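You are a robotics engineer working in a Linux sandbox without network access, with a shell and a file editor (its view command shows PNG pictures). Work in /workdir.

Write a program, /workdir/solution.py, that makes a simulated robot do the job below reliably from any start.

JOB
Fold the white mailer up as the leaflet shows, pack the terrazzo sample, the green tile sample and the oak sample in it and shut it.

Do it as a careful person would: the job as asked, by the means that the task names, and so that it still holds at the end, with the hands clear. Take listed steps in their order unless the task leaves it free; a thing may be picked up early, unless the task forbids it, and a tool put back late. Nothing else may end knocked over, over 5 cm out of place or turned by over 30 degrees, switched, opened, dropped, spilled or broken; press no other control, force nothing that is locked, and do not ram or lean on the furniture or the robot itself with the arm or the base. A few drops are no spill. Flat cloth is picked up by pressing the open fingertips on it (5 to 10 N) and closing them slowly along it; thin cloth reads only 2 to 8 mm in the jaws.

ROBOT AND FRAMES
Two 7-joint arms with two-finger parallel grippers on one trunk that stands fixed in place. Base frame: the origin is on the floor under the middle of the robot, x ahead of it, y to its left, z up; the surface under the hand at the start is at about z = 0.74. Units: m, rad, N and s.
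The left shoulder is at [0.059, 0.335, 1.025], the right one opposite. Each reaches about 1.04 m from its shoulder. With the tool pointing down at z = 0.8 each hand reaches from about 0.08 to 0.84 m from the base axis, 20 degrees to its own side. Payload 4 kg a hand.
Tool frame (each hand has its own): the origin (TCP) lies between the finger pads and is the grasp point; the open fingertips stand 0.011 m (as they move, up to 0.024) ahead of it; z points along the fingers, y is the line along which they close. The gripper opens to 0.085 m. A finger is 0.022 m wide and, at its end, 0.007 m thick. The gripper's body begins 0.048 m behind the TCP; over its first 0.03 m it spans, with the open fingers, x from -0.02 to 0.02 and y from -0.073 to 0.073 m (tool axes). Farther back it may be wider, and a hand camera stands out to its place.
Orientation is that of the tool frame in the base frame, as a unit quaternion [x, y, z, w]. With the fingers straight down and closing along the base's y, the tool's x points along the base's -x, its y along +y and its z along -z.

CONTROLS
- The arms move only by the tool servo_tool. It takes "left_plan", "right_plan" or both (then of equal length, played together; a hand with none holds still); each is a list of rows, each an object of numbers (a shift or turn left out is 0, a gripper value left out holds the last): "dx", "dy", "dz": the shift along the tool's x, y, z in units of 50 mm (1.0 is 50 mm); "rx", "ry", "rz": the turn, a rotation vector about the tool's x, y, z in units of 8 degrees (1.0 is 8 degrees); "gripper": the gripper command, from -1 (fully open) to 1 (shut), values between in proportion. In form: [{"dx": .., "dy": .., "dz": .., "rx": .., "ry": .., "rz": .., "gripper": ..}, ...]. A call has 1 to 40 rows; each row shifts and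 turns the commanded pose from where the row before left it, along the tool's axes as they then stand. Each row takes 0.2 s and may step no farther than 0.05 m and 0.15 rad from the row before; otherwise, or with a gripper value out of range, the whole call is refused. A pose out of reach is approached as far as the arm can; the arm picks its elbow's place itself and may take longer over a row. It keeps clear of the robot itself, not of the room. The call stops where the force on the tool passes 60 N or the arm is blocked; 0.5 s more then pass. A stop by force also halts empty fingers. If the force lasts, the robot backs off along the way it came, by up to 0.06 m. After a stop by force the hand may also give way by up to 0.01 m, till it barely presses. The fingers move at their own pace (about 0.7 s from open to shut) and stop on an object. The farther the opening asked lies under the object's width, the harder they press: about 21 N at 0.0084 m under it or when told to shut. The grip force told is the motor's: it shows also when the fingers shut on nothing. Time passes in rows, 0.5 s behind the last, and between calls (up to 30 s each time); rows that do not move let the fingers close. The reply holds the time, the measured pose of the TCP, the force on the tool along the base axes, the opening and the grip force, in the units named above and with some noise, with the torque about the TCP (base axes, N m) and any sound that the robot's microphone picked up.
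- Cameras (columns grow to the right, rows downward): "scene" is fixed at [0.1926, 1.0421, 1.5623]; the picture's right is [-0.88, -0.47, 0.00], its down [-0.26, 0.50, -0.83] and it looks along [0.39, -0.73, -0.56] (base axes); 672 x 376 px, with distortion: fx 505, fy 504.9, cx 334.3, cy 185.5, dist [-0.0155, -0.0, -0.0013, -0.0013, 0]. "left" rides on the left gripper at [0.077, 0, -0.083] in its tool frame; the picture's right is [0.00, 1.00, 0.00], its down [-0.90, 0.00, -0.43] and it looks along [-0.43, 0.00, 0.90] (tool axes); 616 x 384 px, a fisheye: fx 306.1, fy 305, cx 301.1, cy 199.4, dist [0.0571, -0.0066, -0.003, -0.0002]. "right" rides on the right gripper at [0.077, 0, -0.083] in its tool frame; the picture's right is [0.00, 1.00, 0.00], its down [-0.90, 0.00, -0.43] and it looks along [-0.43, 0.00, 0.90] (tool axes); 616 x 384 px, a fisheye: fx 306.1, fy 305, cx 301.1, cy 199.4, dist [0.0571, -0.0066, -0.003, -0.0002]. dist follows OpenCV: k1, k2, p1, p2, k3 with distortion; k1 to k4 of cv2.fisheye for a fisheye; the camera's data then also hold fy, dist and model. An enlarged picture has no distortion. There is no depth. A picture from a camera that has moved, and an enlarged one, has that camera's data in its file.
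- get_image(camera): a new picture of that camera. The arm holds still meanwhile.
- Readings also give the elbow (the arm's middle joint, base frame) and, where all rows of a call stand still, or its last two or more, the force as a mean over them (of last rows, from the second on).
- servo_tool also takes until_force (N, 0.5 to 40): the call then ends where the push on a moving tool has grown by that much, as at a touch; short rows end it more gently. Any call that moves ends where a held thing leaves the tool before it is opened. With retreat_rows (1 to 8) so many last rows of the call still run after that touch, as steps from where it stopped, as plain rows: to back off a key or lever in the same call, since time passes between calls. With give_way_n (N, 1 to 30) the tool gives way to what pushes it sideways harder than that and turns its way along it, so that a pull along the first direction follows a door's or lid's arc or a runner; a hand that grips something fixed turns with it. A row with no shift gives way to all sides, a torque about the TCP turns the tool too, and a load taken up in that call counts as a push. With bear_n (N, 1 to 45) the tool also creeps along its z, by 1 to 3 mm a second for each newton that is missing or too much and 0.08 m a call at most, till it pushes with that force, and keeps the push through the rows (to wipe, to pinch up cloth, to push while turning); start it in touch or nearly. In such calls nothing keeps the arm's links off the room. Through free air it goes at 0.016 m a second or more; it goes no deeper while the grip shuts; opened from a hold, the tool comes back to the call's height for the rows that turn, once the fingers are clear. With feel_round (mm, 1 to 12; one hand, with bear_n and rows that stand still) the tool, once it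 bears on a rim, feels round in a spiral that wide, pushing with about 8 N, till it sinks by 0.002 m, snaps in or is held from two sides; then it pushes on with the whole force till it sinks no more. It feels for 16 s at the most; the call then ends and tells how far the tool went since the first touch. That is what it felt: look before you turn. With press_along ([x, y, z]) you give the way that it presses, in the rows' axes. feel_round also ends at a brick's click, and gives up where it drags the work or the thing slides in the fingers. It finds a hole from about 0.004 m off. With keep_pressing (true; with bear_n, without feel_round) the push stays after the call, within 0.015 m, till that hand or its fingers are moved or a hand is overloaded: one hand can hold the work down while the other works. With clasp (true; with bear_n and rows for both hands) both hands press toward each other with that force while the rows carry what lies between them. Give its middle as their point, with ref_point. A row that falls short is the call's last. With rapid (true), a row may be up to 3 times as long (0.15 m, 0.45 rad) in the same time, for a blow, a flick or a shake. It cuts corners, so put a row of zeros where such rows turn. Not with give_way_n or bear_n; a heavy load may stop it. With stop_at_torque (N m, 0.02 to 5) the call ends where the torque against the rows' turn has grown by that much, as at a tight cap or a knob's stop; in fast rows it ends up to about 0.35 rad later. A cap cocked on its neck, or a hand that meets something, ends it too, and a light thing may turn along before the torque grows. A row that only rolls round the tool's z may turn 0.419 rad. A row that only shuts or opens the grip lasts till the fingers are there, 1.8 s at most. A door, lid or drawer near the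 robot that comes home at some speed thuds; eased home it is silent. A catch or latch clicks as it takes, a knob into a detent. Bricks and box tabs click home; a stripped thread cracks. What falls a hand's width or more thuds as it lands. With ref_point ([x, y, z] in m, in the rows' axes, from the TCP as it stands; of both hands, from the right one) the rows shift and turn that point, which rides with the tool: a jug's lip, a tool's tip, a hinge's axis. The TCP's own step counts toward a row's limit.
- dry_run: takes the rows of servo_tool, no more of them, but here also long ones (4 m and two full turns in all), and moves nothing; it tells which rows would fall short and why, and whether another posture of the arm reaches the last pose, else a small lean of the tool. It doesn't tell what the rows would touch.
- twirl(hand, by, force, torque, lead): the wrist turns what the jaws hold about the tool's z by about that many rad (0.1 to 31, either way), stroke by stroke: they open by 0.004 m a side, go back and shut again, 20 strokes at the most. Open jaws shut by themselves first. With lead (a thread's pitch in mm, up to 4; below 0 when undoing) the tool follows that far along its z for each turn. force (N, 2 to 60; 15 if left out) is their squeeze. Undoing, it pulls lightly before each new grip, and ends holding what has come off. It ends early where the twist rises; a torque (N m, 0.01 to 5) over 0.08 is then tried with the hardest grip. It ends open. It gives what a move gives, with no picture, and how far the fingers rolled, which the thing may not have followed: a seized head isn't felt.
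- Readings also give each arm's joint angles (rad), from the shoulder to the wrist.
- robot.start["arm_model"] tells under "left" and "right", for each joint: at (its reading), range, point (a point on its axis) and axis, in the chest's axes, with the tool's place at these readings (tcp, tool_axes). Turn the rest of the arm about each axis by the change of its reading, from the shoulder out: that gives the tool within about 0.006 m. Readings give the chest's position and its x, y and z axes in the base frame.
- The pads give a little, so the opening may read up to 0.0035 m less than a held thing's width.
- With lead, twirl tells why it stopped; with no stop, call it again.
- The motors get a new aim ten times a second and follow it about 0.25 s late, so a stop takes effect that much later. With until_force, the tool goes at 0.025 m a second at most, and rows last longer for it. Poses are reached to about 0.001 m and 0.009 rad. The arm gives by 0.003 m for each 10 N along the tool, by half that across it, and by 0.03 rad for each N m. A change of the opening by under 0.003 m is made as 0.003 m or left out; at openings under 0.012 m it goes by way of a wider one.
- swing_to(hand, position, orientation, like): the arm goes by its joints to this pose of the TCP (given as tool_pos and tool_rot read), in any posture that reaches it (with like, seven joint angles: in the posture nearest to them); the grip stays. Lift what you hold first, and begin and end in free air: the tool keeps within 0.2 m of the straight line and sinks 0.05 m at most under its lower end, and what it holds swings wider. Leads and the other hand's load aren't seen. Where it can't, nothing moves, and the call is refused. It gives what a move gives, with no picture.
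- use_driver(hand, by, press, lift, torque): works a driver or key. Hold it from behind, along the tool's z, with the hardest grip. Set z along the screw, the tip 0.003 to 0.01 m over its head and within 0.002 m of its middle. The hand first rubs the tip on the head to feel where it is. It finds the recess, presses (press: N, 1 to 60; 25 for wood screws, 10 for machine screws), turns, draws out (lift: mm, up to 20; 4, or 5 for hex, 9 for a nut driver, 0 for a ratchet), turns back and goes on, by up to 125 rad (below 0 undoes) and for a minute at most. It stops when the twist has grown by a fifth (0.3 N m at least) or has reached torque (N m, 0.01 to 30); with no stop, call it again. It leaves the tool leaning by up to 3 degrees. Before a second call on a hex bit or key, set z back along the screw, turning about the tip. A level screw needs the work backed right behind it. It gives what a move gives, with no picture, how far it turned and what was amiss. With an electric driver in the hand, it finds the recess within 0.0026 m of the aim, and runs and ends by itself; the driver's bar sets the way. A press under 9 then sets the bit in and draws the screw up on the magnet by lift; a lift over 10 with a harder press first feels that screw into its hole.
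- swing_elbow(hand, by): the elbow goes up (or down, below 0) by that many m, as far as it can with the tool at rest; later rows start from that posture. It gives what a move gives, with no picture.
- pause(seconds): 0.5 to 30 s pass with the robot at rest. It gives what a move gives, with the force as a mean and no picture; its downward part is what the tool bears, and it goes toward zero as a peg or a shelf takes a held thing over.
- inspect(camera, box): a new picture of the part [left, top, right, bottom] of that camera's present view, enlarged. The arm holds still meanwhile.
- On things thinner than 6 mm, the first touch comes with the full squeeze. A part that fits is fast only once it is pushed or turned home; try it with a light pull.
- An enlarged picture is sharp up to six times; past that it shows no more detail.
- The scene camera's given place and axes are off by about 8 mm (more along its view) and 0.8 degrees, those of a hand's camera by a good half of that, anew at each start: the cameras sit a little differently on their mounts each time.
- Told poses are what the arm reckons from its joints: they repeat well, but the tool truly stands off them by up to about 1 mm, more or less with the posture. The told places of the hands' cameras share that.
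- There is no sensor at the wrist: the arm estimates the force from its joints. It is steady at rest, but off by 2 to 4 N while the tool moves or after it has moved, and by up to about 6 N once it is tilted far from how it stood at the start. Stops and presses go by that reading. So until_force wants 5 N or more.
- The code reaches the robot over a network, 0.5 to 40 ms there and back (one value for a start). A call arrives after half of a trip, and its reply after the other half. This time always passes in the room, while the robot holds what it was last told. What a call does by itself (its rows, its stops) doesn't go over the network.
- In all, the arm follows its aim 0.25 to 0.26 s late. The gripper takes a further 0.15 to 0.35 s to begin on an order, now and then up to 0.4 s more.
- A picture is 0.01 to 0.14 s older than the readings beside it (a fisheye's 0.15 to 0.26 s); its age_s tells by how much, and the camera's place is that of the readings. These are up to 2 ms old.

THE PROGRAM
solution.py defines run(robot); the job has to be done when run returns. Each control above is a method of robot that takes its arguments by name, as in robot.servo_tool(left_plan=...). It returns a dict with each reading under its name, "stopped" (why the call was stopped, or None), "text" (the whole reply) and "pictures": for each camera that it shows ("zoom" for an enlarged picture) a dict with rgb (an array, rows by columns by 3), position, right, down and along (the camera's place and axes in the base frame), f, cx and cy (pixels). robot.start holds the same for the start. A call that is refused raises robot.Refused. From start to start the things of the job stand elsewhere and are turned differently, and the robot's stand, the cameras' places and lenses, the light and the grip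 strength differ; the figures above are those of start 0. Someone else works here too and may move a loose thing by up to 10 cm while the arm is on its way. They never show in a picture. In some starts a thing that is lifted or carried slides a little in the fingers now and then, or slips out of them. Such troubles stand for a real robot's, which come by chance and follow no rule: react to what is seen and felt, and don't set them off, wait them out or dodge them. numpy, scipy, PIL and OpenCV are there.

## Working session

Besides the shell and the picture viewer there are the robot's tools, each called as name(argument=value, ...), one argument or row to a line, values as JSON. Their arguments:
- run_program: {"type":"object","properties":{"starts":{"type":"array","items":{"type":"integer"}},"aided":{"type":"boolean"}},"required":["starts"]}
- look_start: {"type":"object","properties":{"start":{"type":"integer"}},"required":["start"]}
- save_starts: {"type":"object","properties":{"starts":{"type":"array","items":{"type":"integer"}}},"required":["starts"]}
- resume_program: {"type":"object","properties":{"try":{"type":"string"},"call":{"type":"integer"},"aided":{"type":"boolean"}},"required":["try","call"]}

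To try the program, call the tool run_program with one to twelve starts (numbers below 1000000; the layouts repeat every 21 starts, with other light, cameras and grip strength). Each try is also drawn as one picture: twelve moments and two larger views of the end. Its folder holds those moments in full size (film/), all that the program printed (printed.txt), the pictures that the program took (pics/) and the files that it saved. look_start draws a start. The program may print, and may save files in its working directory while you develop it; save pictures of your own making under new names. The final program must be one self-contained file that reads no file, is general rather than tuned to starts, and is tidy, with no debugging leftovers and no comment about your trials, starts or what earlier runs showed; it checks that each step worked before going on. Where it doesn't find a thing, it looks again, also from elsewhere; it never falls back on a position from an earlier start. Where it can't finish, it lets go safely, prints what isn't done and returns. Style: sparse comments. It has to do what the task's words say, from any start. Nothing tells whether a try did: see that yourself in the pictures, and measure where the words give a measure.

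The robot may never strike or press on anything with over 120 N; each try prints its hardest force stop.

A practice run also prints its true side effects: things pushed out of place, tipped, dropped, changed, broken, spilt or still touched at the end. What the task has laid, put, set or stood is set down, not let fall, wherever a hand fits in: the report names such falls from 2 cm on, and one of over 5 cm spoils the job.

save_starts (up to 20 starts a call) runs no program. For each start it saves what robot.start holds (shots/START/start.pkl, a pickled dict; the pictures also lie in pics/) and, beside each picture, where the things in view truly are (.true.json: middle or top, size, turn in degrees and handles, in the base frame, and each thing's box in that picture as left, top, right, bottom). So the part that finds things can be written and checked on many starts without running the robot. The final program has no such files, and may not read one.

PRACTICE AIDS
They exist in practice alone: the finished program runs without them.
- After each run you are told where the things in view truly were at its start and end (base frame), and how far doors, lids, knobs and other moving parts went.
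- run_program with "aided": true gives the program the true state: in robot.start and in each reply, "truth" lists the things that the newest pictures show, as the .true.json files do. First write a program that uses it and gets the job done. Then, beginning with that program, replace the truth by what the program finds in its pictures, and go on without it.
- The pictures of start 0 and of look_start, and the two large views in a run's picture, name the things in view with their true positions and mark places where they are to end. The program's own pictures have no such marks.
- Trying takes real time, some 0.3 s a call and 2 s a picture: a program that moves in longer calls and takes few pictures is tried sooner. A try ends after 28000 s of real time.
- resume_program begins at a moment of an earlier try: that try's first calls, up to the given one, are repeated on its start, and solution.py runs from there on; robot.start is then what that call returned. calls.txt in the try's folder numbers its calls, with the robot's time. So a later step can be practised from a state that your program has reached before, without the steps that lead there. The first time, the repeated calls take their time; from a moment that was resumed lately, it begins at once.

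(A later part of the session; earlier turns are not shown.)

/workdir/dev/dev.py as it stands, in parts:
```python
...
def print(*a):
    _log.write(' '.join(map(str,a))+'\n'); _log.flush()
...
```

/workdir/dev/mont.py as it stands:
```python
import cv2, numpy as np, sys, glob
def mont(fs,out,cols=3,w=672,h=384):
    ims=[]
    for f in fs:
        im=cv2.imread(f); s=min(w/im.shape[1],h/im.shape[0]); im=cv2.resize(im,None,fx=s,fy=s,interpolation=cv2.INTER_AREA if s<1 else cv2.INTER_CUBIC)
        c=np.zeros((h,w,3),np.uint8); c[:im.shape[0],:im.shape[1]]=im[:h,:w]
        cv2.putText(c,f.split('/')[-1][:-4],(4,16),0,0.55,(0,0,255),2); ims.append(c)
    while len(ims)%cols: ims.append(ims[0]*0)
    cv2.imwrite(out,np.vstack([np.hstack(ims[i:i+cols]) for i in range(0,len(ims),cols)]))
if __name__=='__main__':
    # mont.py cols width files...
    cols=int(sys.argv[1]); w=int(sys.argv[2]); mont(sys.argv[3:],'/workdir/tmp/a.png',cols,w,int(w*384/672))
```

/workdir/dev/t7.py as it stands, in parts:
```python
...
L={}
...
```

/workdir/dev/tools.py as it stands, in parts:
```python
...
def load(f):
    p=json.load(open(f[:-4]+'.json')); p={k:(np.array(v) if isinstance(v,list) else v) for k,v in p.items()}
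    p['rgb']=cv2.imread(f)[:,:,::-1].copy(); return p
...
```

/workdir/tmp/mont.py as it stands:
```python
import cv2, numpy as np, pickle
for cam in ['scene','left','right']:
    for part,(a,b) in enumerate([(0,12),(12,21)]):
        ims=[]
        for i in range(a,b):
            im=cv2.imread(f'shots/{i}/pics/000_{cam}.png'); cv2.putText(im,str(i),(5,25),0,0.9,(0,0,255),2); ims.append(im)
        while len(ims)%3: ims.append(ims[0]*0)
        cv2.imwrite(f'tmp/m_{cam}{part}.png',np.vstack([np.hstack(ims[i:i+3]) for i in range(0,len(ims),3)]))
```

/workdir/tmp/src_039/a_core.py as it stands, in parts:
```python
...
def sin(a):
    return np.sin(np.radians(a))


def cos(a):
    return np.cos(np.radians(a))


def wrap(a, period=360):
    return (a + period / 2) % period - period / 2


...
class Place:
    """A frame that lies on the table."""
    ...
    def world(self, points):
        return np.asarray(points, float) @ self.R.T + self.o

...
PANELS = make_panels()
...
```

View /workdir/tmp/a.png

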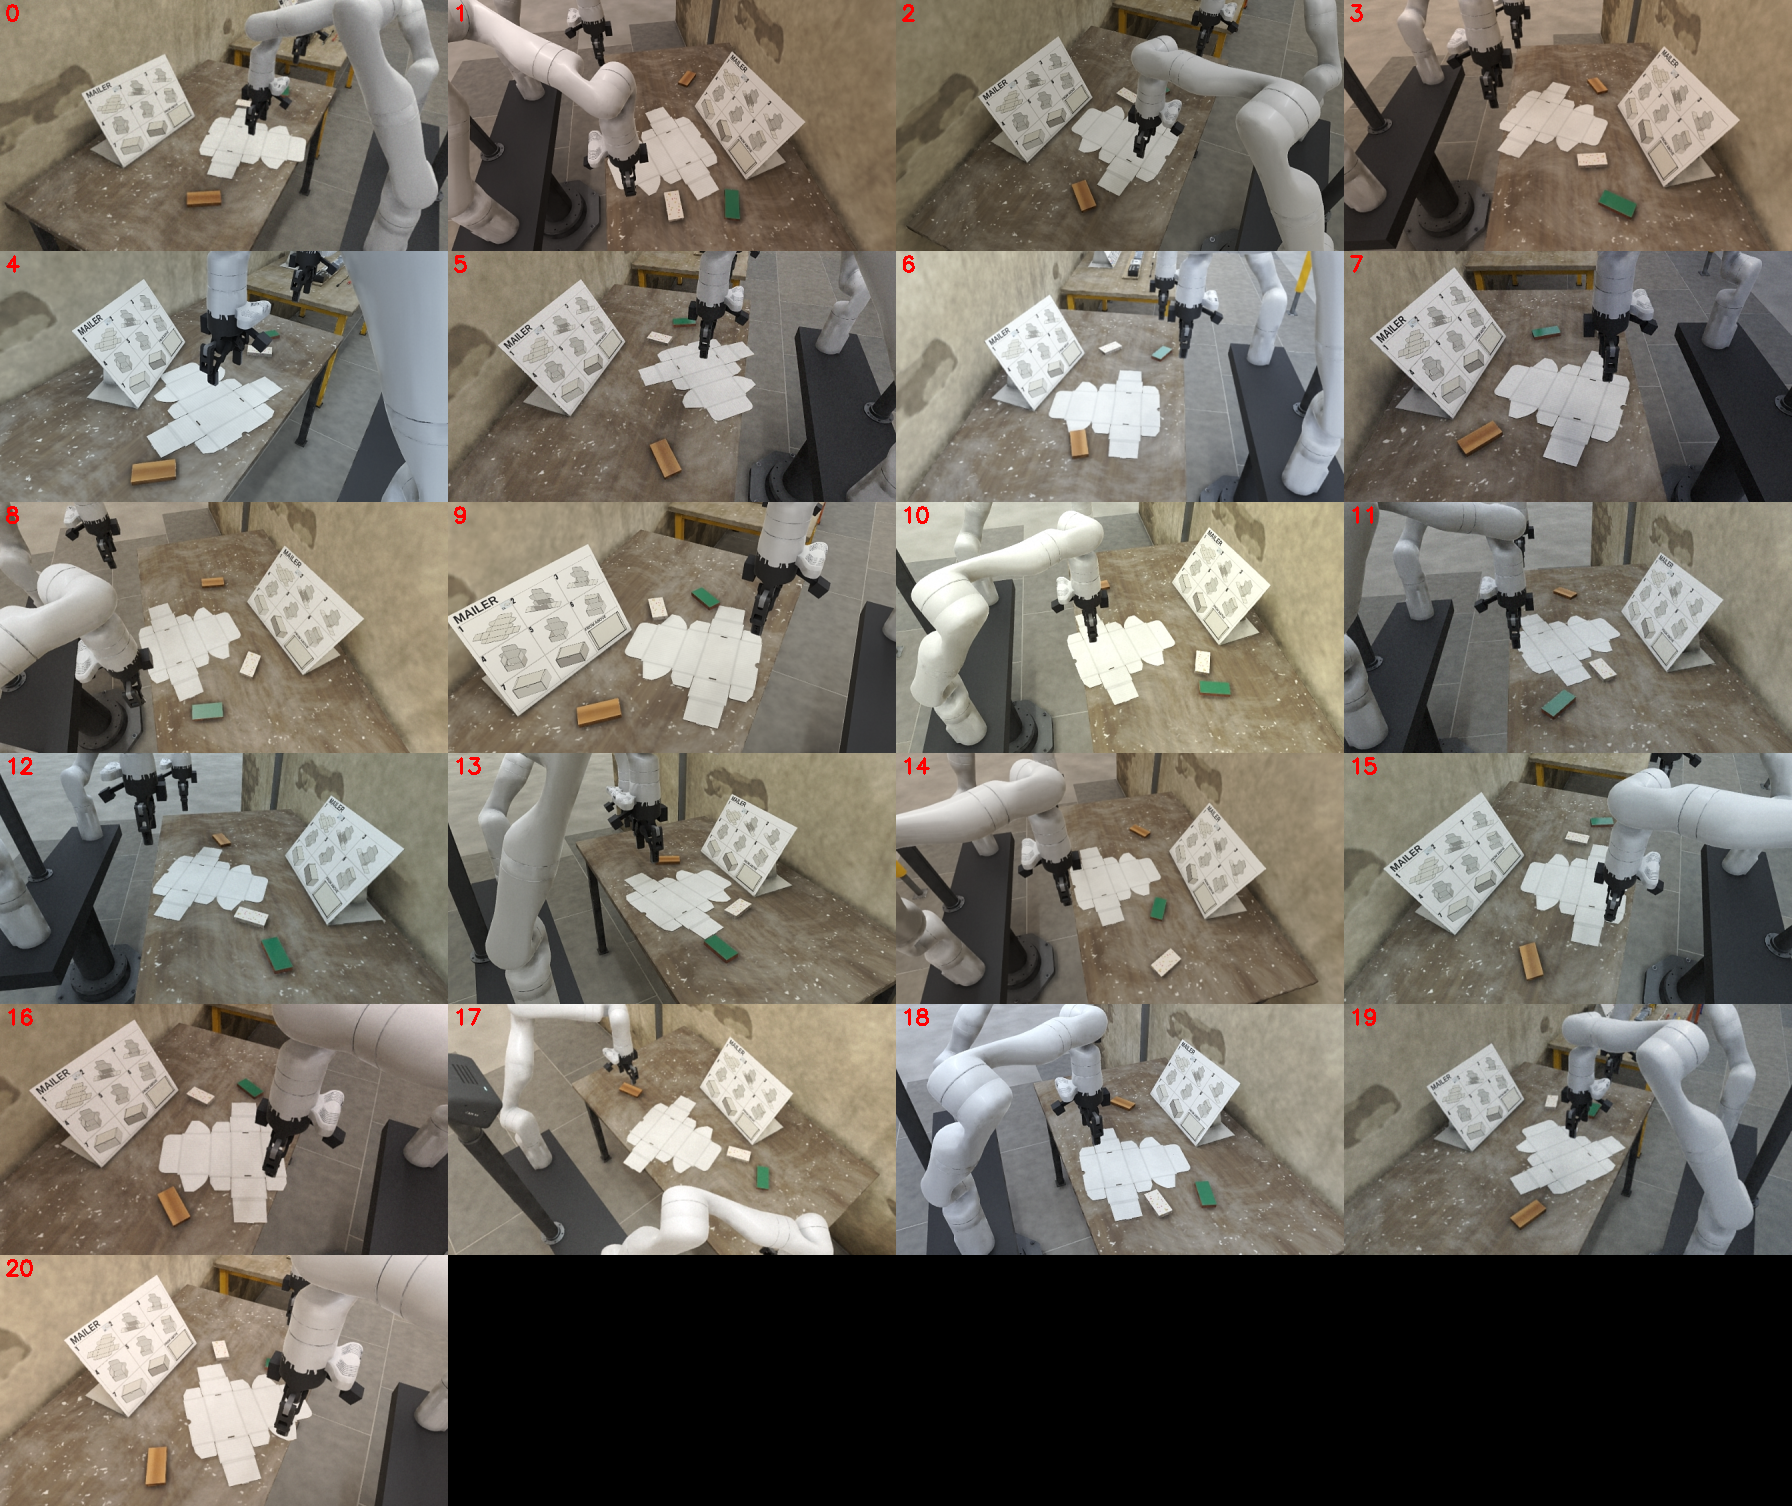

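```bash
cd /workdir && cat dev/t7.py dev/t2.py; cat tmp/poses.json | head -c 1500; ls tmp; python3 - <<'P'
import json,glob
names=set()
for i in range(21):
    for f in glob.glob(f'shots/{i}/pics/*.true.json'):
        d=json.load(open(f)); d=d if isinstance(d,list) else d['things']
        names|={k['name'] for k in d}
print(names)
P
```

```text
from chk import *
import json
L={}
for n in range(21):
    T={}
    for f in glob.glob('/workdir/shots/%d/pics/*.true.json'%n):
        for k in json.load(open(f))['things']: T[k['name']]=k
    L[n]=T
if __name__=='__main__':
  PO=json.load(open('/workdir/tmp/poses.json'))
  img=np.full((3*440,7*260,3),255,np.uint8)
  for n,T in L.items():
    ox,oy=(n%7)*260+130,(n//7)*440+430
    px=lambda P:np.c_[ox-P[:,1]*.22,oy-(P[:,0])*.22-150].astype(np.int32)
    M=Place(PO[str(n)][0]*1000,PO[str(n)][1]*1000,np.degrees(PO[str(n)][2]),0)
    out=['%2d M(%d,%d,%d)'%(n,M.x,M.y,M.yaw)]
    for k,v in T.items():
        if 'sample' not in k or 'goal' in k: continue
        x,y=np.array(v['centre'][:2])*1000; side=1 if y<0 else -1; h=HAND[side]; res=[]
        yaw=np.degrees(np.arctan2(y+side*335,x-59)); rel=wrap(v['yaw']-yaw,180); P=Place(x,y,yaw+rel,740)
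        for tilt in (0,10,20,30):
            ok=''
            for z in (6,70):
                good=0
                for cam in (-1,1):
                    pose=P(tip_at((0,0,z),axes((sin(tilt),0,-cos(tilt)),cam*EX),52)); q=AM[h]['at']; p,R,_,_=fk(h,q); a,b=split(R,side),split(pose.R,side)
                    for t in np.linspace(0,1,5)[1:]: q,e=ik(h,Pose(p+(pose.p-p)*t,join(a+(b-a)*t,side),0),q)
                    if e<1 and q[3]>np.radians(14): good=1; break
                ok+='.+'[good]
            res.append(ok)
        out.append('%s(%d,%d) d%d rel%d %s'%(k[0],x,y,np.hypot(x-59,y+side*335),rel,' '.join(res)))
    print(' | '.join(out))
from chk import *
import chk
M0=Place(530,0,-90,740)
def warm(side,pose):
    h=HAND[side]; q=AM[h]['at']; p,R,_,_=fk(h,q); a,b=split(R,side),split(M0(pose).R,side)
    for t in np.linspace(0,1,14): q,e=ik(h,Pose(p+(M0(pose).p-p)*t,join(a+(b-a)*t,side),0),q)
    chk.Q[h]=q
if __name__=='__main__':
  n=unit((20.5,59.5,0))
  H=tip_at((-20,-22,3),axes((0,.1,-1),(0,-1,0)),60); warm(-1,H)
  for cam in (1,-1):
    R=axes(-EZ*cos(8)-n*sin(8),cam*np.cross(n,EZ)); f=int(np.sign(R[:,1]@n))
    for th in (0,20,35):
        a={'front':86,'back':th}; P=tip_at(on_panel('back',a,105,205.1)+(0,0,.3),R,85,f)
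        if th==0: warm(1,P)
        check('cam%d th%d'%(cam,th),a,{1:P,-1:H})
  R=axes((-.35,-.25,-1),EX); f=int(np.sign(R[1,1]))
  H2=tip_at((-156,0,3),axes((.15,0,-1),(-1,0,0)),60)
  for th in (13,40,70,95,46,70,95,120,145):
    a={'front':86,'back':th}; p=on_panel('back',a,100,205); rad=vec(0,cos(th),sin(th))
    P=tip_at(p+20*R[:,2] if rad@R[:,1]*f>0 else p-20*rad,R,50,f)
    if th==13: warm(1,P)
    if th==46: H=H2; warm(-1,H)
    check('th%d'%th,a,{1:P,-1:H})
  print('ears')
  H=tip_at((-30,-18,3),axes((0.1,.05,-1),(0,-1,0)),60); warm(-1,H)
  R=axes((-sin(60),0,-cos(60)),EZ)
  for ph in (45,70,90,120,147):
    a={'front':86,'back':86,('front ear',1):ph,('back ear',1):ph}
    P=tip_at((90+38*cos(ph),0,18),R,max(0,2*(51.6-1.5-38*sin(ph)-6.5)))
    if ph==45: warm(1,P)
    check('ph%d o%d'%(ph,P.opening),a,{1:P,-1:H})
{"0": [0.6597984016412523, 0.03908320173427173, 1.7941428087799784], "1": [0.6887401708107034, -0.11137173481911541, 1.8525172234839375], "2": [0.5975565489710192, -0.01737830763545909, -1.681063770821819], "3": [0.576680869208182, 0.040463682994653416, -2.0320722504869], "4": [0.5677772579123428, 0.1536988576664628, -1.877560564924227], "5": [0.5770410973202432, -0.10594986867302636, 0.6312943588317121], "6": [0.6033357488599582, 0.07838591537707315, -1.5068154517493642], "7": [0.5658417238189261, -0.04200047309742005, -1.9101744725671759], "8": [0.5452237777900437, 0.0006656315601026435, -1.423344313384675], "9": [0.5480754685274799, 0.02505280387371194, -1.4040431589554958], "10": [0.5321046322830658, -0.08025360967215983, -1.3740474121609125], "11": [0.5959311000927011, 0.03141664698323041, -1.2255734485494307], "12": [0.5497838244735264, -0.08521297405111528, -1.992690565408755], "13": [0.5737206155367461, -0.020707366675634296, -1.3484816025923463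], "14": [0.5758363571471875, -0.02412130369654874, -1.517517431320447], "15": [0.5892437510294869, -0.05821090892914459, -1.5018228464029562], "16": [0.5767862989103157, -0.091622761925362, -1.124340155803084], "17": [0.5721481357217161, 0.11732230883135907, -2.8365208714530303], "18": [0.5579320907620721, -0.17744562138604286, -1.7325343553301011], "19": [0.5707917958231533, 0.10133631124119113, -2.141030430306132], "20": [0.6635882786910413, -0.042739421592788054, 2.289195512480167]}a.png
b.png
blank_raw.png
geo.py
m_left0.png
m_left1.png
m_right0.png
m_right1.png
m_scene0.png
m_scene1.png
mont.py
poses.json
src_039
{'white mailer back wall', 'white mailer right back ear', 'terrazzo sample', 'white mailer front wall', 'white mailer right front ear', 'white mailer inside', 'white mailer left lid wing', 'green tile sample', 'white mailer right outer wall', 'white mailer left back ear', 'white mailer', 'white mailer right wall top', 'white mailer tuck flap', 'white mailer left wall top', 'oak sample', 'white mailer left inner wall', 'white mailer right lid wing', 'white mailer left front ear', 'white mailer lid', 'white mailer right inner wall', 'white mailer left outer wall'}
```

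```bash
cd /workdir && python3 - <<'P'
import cv2,numpy as np
ims=[]
for i in (0,3,8,12,17,20):
    ims.append(np.hstack([cv2.imread(f'/workdir/shots/{i}/pics/000_{c}.png') for c in ('left','right')]))
im=np.vstack([np.hstack(ims[i:i+2]) for i in range(0,6,2)])
cv2.imwrite('/workdir/tmp/b.png',cv2.resize(im,None,fx=.75,fy=.75,interpolation=cv2.INTER_AREA))
import pickle
for i in range(21):
    s=pickle.load(open(f'shots/{i}/start.pkl','rb'))
    print(i,np.round(s['left_tool_pos'],3),np.round(s['right_tool_pos'],3),np.round(s['left_tool_rot'],2),np.round(s['right_tool_rot'],2), np.round(s['chest position'],3))
print(s.keys()); print(s['text'])
P
```

```text
0 [0.497 0.222 0.977] [ 0.504 -0.204  1.039] [0. 1. 0. 0.] [0. 1. 0. 0.] [ 0.    -0.     1.025]
1 [0.444 0.118 1.059] [ 0.5   -0.35   0.986] [ 0.  1. -0.  0.] [0. 1. 0. 0.] [0.    0.    1.025]
2 [0.515 0.174 1.014] [ 0.473 -0.266  1.078] [0. 1. 0. 0.] [ 0.  1.  0. -0.] [0.    0.    1.025]
3 [0.519 0.161 1.016] [ 0.495 -0.225  1.053] [0. 1. 0. 0.] [ 0.  1.  0. -0.] [-0.     0.     1.025]
4 [0.474 0.265 1.019] [ 0.502 -0.209  1.027] [0. 1. 0. 0.] [0. 1. 0. 0.] [ 0.    -0.     1.025]
5 [0.535 0.093 0.994] [ 0.515 -0.354  0.992] [ 0.  1.  0. -0.] [0. 1. 0. 0.] [0.    0.    1.025]
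6 [0.436 0.145 1.065] [ 0.506 -0.196  1.009] [ 0.  1.  0. -0.] [0. 1. 0. 0.] [-0.    -0.     1.025]
7 [0.537 0.084 0.991] [ 0.47  -0.407  1.067] [0. 1. 0. 0.] [0. 1. 0. 0.] [ 0.    -0.     1.025]
8 [0.424 0.178 1.079] [ 0.47  -0.276  1.032] [0. 1. 0. 0.] [0. 1. 0. 0.] [-0.     0.     1.025]
9 [0.434 0.153 1.062] [ 0.496 -0.221  1.038] [ 0.  1.  0. -0.] [0. 1. 0. 0.] [0.    0.    1.025]
10 [0.518 0.163 1.017] [ 0.484 -0.246  1.065] [0. 1. 0. 0.] [0. 1. 0. 0.] [-0.     0.     1.025]
11 [0.511 0.183 1.031] [ 0.487 -0.241  0.984] [0. 1. 0. 0.] [0. 1. 0. 0.] [ 0.    -0.     1.025]
12 [0.537 0.088 0.975] [ 0.453 -0.302  1.048] [0. 1. 0. 0.] [0. 1. 0. 0.] [ 0.    -0.     1.025]
13 [0.515 0.173 0.976] [ 0.412 -0.203  1.079] [ 0.  1. -0.  0.] [0. 1. 0. 0.] [-0.     0.     1.025]
14 [0.449 0.1   1.073] [ 0.444 -0.313  1.066] [0. 1. 0. 0.] [0. 1. 0. 0.] [-0.     0.     1.025]
15 [0.517 0.168 1.003] [ 0.448 -0.307  1.062] [0. 1. 0. 0.] [ 0.  1.  0. -0.] [-0.     0.     1.025]
16 [0.45  0.091 1.049] [ 0.507 -0.365  1.002] [0. 1. 0. 0.] [0. 1. 0. 0.] [0.    0.    1.025]
17 [0.532 0.302 0.985] [ 0.42  -0.636  0.975] [0. 1. 0. 0.] [0. 1. 0. 0.] [0.    0.    1.025]
18 [0.542 0.043 1.071] [ 0.438 -0.323  1.069] [0. 1. 0. 0.] [0. 1. 0. 0.] [0.    0.    1.025]
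19 [0.501 0.21  1.018] [ 0.518 -0.164  1.001] [0. 1. 0. 0.] [-0.  1.  0.  0.] [ 0.    -0.     1.025]
20 [0.445 0.115 1.078] [ 0.562 -0.341  0.978] [0. 1. 0. 0.] [0. 1. 0. 0.] [-0.    -0.     1.025]
dict_keys(['stopped', 'text', 'time_s', 'left_tool_pos', 'left_tool_rot', 'left_wrist_force', 'left_torque', 'left_opening', 'left_grip_force', 'left_joint angles', 'left_elbow', 'right_tool_pos', 'right_tool_rot', 'right_wrist_force', 'right_torque', 'right_opening', 'right_grip_force', 'right_joint angles', 'right_elbow', 'chest position', 'chest axes', 'pictures', 'arm_model'])
time_s: 0.0
left_tool_pos: [0.4451, 0.115, 1.0778]
left_tool_rot: [0.0, 1.0, 0.0, 0.0]
left_wrist_force: [0.0, 0.0, 0.0]
left_torque: [0.0, 0.0, 0.0]
left_opening: 0.0852
left_grip_force: 0.1
left_joint angles: [0.14, 0.363, -0.546, 1.367, 0.187, 1.464, 2.466]
left_elbow: [0.2061, 0.3159, 1.4192]
right_tool_pos: [0.5623, -0.3411, 0.9775]
right_tool_rot: [0.001, 1.0, 0.0, 0.0]
right_wrist_force: [0.0, 0.0, 0.0]
right_torque: [0.0, 0.0, 0.0]
right_opening: 0.0852
right_grip_force: 0.0
right_joint angles: [0.506, 0.63, 0.929, 1.422, -0.506, 1.34, -2.698]
right_elbow: [0.2839, -0.2151, 1.362]
chest position: [-0.0, -0.0001, 1.0248]
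chest axes: [[1.0, -0.0004, 0.0], [0.0004, 1.0, 0.0], [0.0, 0.0, 1.0]]
```

View /workdir/tmp/b.png

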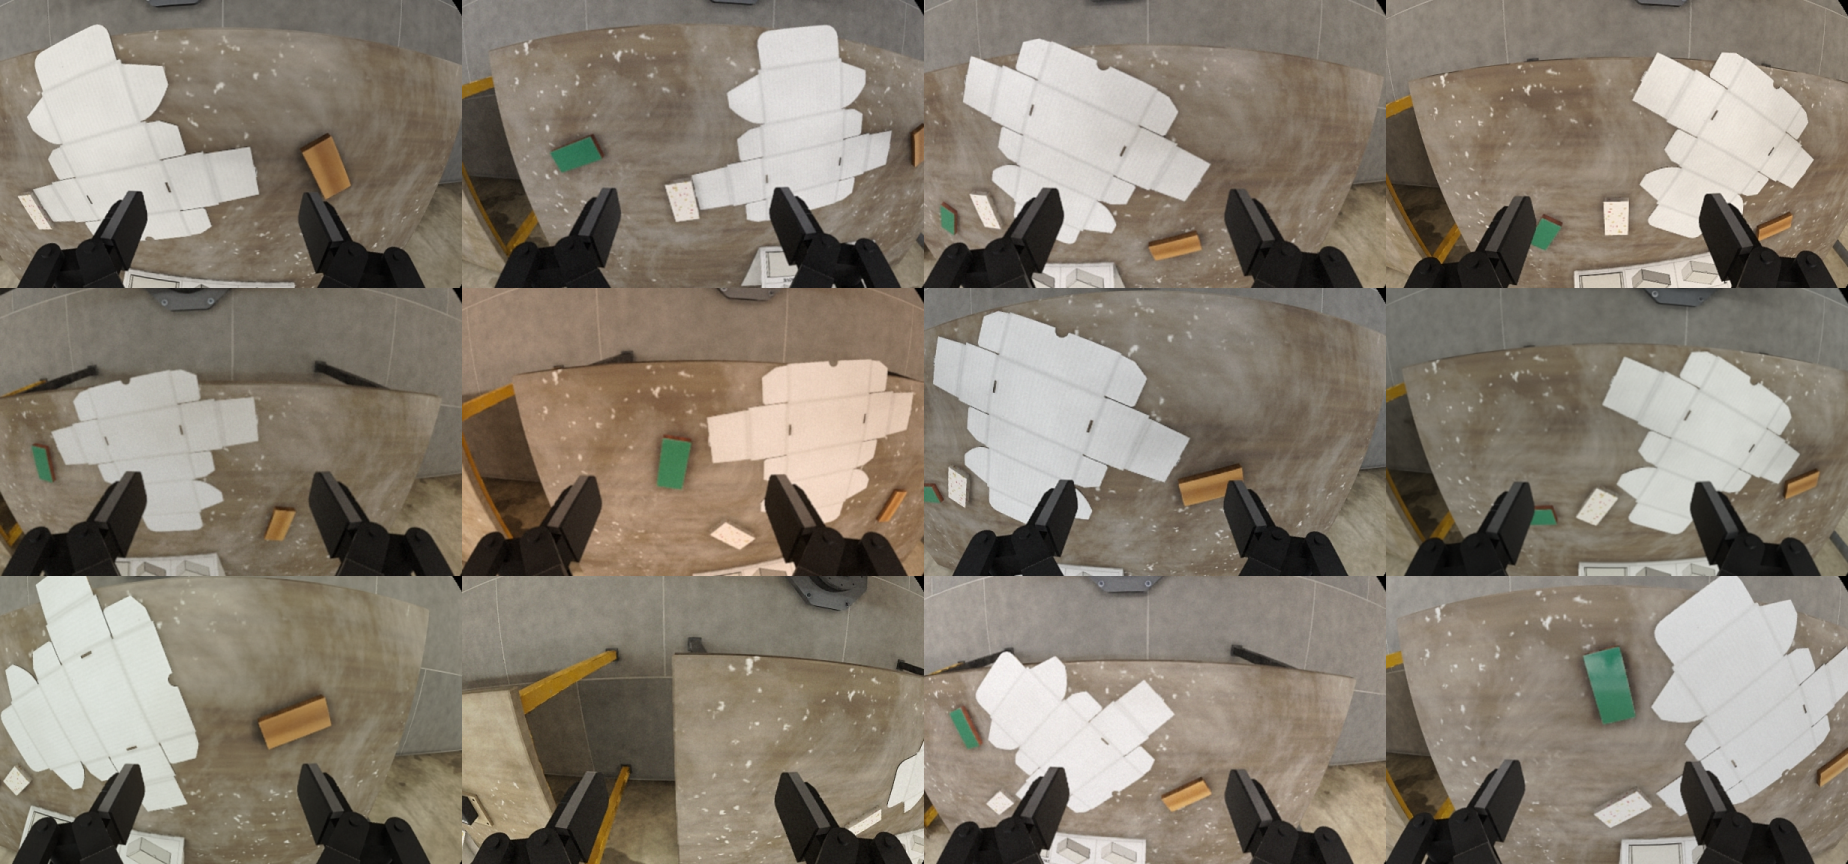

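```bash
cd /workdir/dev && cat > t8.py <<'P'
from t7 import *
PO=json.load(open('/workdir/tmp/poses.json'))
img=np.full((5*260,5*390,3),255,np.uint8)
for n,T in L.items():
    ox,oy=(n%5)*390+195,(n//5)*260+255
    px=lambda P:np.c_[ox-P[:,1]*.3,oy-(P[:,0]-250)*.3].astype(np.int32)
    M=Place(PO[str(n)][0]*1000,PO[str(n)][1]*1000,np.degrees(PO[str(n)][2]),0)
    for k,v in PANELS.items(): cv2.polylines(img,[px(M.world(np.c_[v[3],np.zeros(len(v[3]))]))],True,(90,90,90))
    B=Place(490,0,-90,0)
    for k,v in PANELS.items(): cv2.polylines(img,[px(B.world(np.c_[v[3],np.zeros(len(v[3]))]))],True,(255,200,200))
    out=[]
    for k,v in T.items():
        if 'sample' not in k: continue
        P=Place(v['centre'][0]*1000,v['centre'][1]*1000,v['yaw'],0); a,b=np.array(v['size'][:2])*500
        cv2.fillPoly(img,[px(P.world([(a,b,0),(-a,b,0),(-a,-b,0),(a,-b,0)]))],{'t':(180,180,255),'g':(0,160,0),'o':(0,130,255)}[k[0]])
        out.append('%s(%d,%d,%d)'%(k[0],P.x,P.y,wrap(P.yaw,180)))
    t=np.linspace(-.6,.6,20)
    for s in (1,-1): cv2.polylines(img,[px(np.c_[59+720*np.cos(t),s*335+720*np.sin(t)*.6*0+s*np.linspace(-335,300,20)][:,:]*0+np.c_[59+np.sqrt(720**2-np.linspace(-335,300,20)**2),s*(335+np.linspace(-335,300,20))])],False,(0,0,255))
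    cv2.putText(img,str(n),(ox-190,oy-10),0,.6,(0,0,0),2)
    print(n,'M(%d,%d,%d)'%(M.x,M.y,M.yaw),*sorted(out))
cv2.imwrite('/workdir/tmp/a.png',img)
P
python3 t8.py
```

```text
0 M(659,39,102) g(617,-429,-72) o(599,391,33) t(727,-218,11)
1 M(688,-111,106) g(822,-390,72) o(826,300,51) t(622,-355,89)
2 M(597,-17,-96) g(643,-361,-31) o(689,275,-43) t(745,-250,-16)
3 M(576,40,-116) g(825,-393,-32) o(848,221,-71) t(769,-220,0)
4 M(567,153,-107) g(672,-343,56) o(576,436,44) t(637,-215,27)
5 M(577,-105,36) g(689,-357,19) o(596,331,-51) t(767,-209,-9)
6 M(603,78,-86) g(491,-307,61) o(738,282,-71) t(732,-317,46)
7 M(565,-42,-109) g(700,-388,16) o(860,109,40) t(477,-421,-87)
8 M(545,0,-81) g(622,-301,-10) o(793,312,-9) t(824,-170,51)
9 M(548,25,-80) g(689,-208,-28) o(757,349,42) t(817,-83,-52)
10 M(532,-80,-78) g(891,-328,-16) o(563,313,7) t(890,-210,67)
11 M(595,31,-70) g(596,-286,42) o(706,435,-46) t(762,-148,-70)
12 M(549,-85,-114) g(762,-489,-84) o(692,194,-74) t(724,-338,-30)
13 M(573,-20,-77) g(598,-324,-81) o(712,258,-25) t(774,-183,19)
14 M(575,-24,-86) g(785,-243,59) o(867,277,-56) t(730,-466,25)
15 M(589,-58,-86) g(643,-443,20) o(720,284,-55) t(727,-300,0)
16 M(576,-91,-64) g(686,-385,-25) o(692,175,-33) t(842,-259,-8)
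17 M(572,117,-162) g(750,-349,41) o(603,417,-67) t(756,-201,-57)
18 M(557,-177,-99) g(802,-420,72) o(747,196,-57) t(632,-394,-86)
19 M(570,101,-122) g(621,-255,-88) o(591,390,69) t(824,-232,-70)
20 M(663,-42,131) g(578,-337,14) o(751,207,-58) t(818,-313,-52)
```

View /workdir/tmp/a.png

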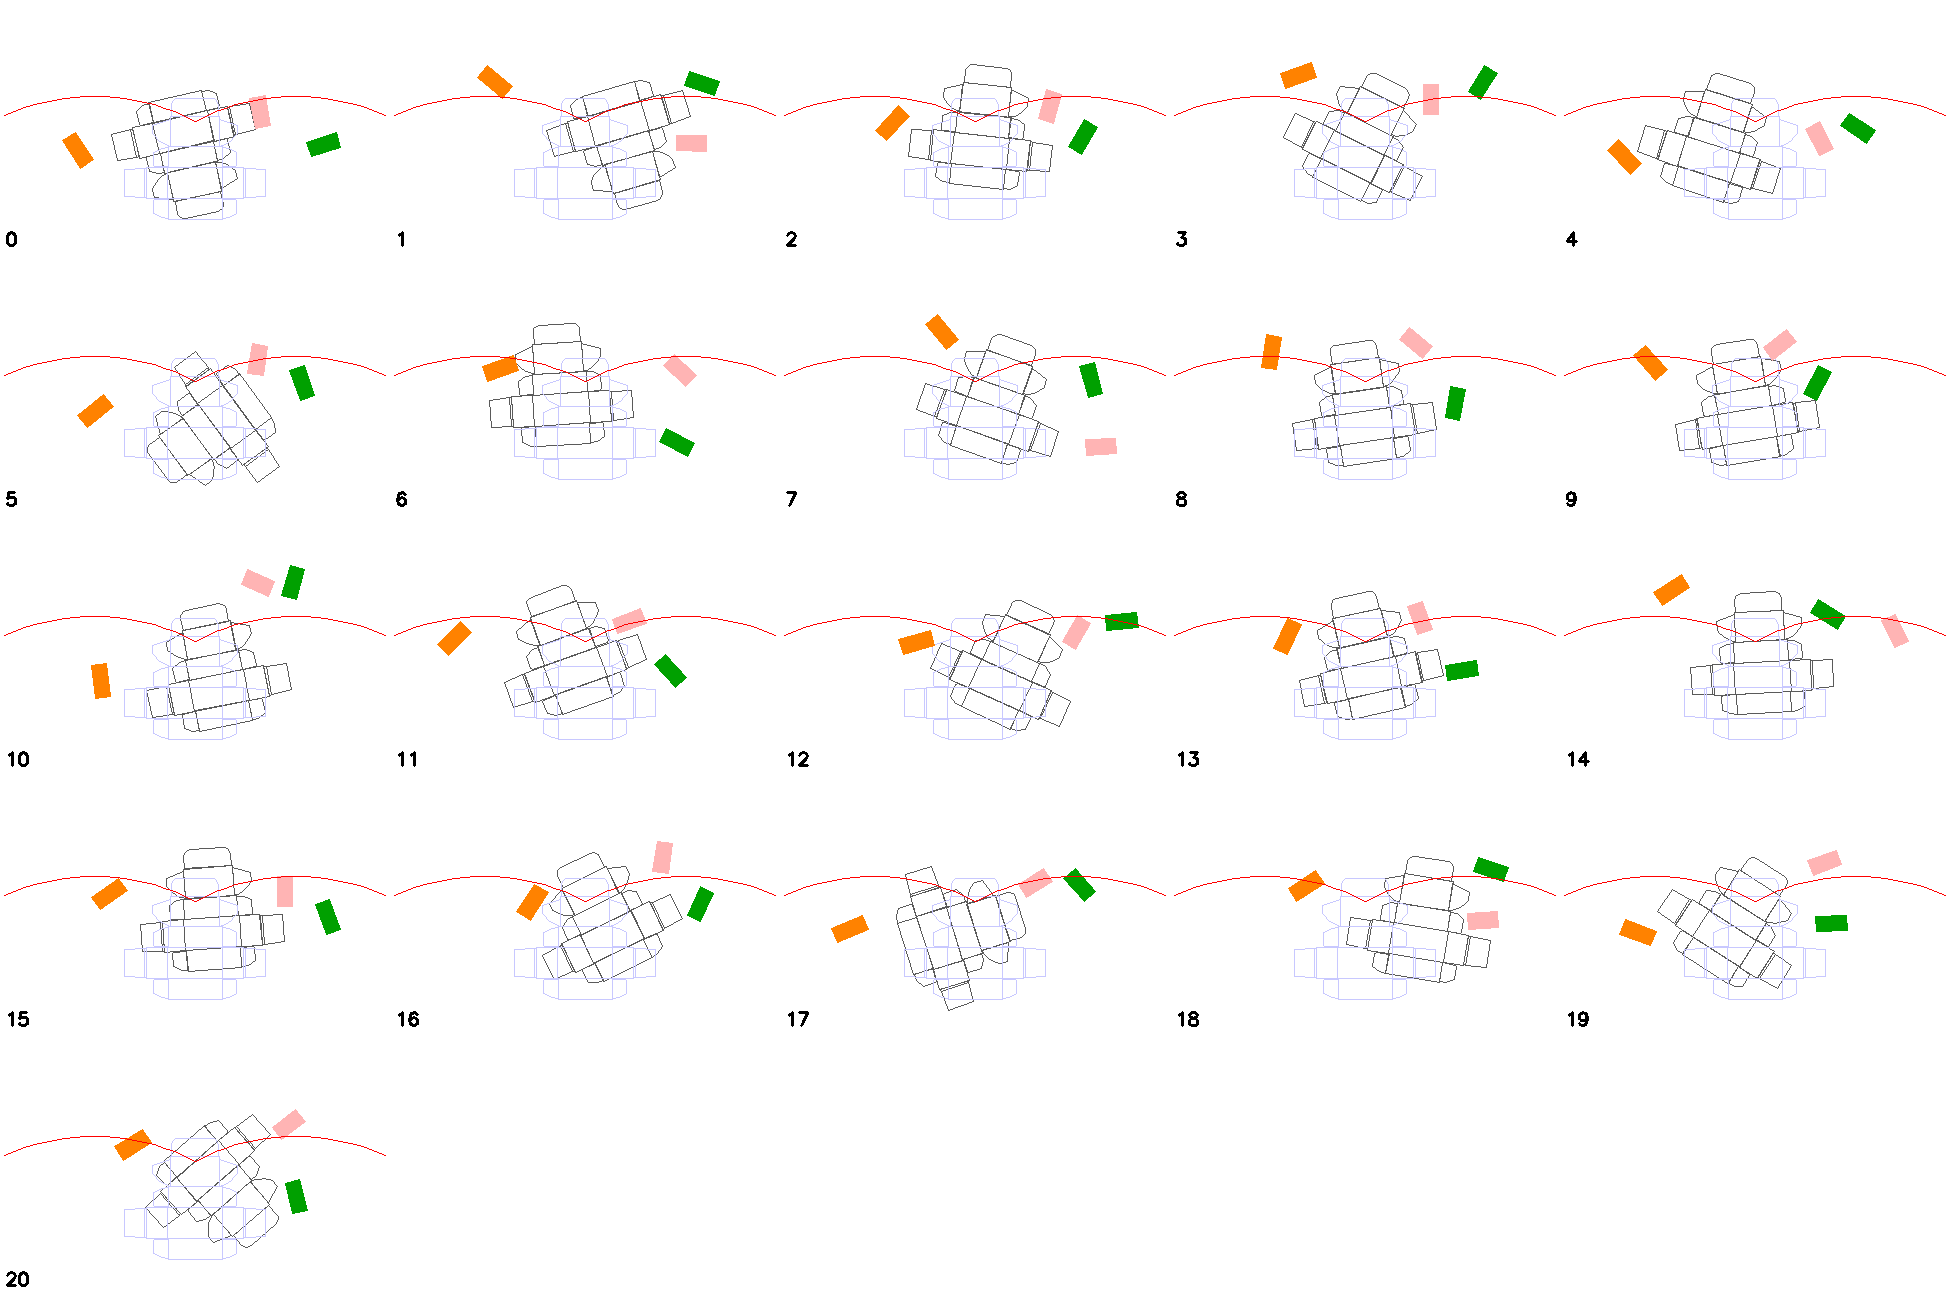

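```bash
cd /workdir && ls runs/039*/ runs/039*/pics | head -60; ls runs/035*/pics | grep png | head -40; df -h /workdir | tail -1; du -sh runs
```

```text
runs/039_start8/:
calls.txt
film
film.png
log.txt
pics
printed.txt
solution.py

runs/039_start8/pics:
443_right.json
443_right.png
444_scene.json
444_scene.png
445_left.json
445_left.png
446_right.json
446_right.png
449_scene.json
449_scene.png
450_left.json
450_left.png
451_right.json
451_right.png
453_scene.json
453_scene.png
454_left.json
454_left.png
455_right.json
455_right.png
457_scene.json
457_scene.png
458_left.json
458_left.png
459_right.json
459_right.png
464_scene.json
464_scene.png
465_left.json
465_left.png
466_right.json
466_right.png
472_scene.json
472_scene.png
473_left.json
473_left.png
474_right.json
474_right.png
478_scene.json
478_scene.png
479_left.json
479_left.png
480_right.json
480_right.png
483_scene.json
483_scene.png
484_left.json
484_left.png
485_right.json
485_right.png
336_right.png
337_scene.png
338_left.png
339_right.png
349_scene.png
350_left.png
351_right.png
358_scene.png
359_left.png
360_right.png
363_scene.png
364_left.png
365_right.png
/dev/vda        252G  1.9G   80G   3% /
474M	runs
```

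```bash
cd /workdir && python3 - <<'P'
import glob,sys
sys.path.insert(0,'dev')
from mont import mont
fs=[]
for r in ('017','029','035','037','039'):
    g=[f for f in sorted(glob.glob(f'runs/{r}*/pics/*.png')) if 'scene' not in f and '/000_' not in f]
    fs+=g[-2:]
    if r=='039': fs+=g[:2]
mont(fs,'tmp/a.png',3,616,384)
P
```

```text
(no output)
```

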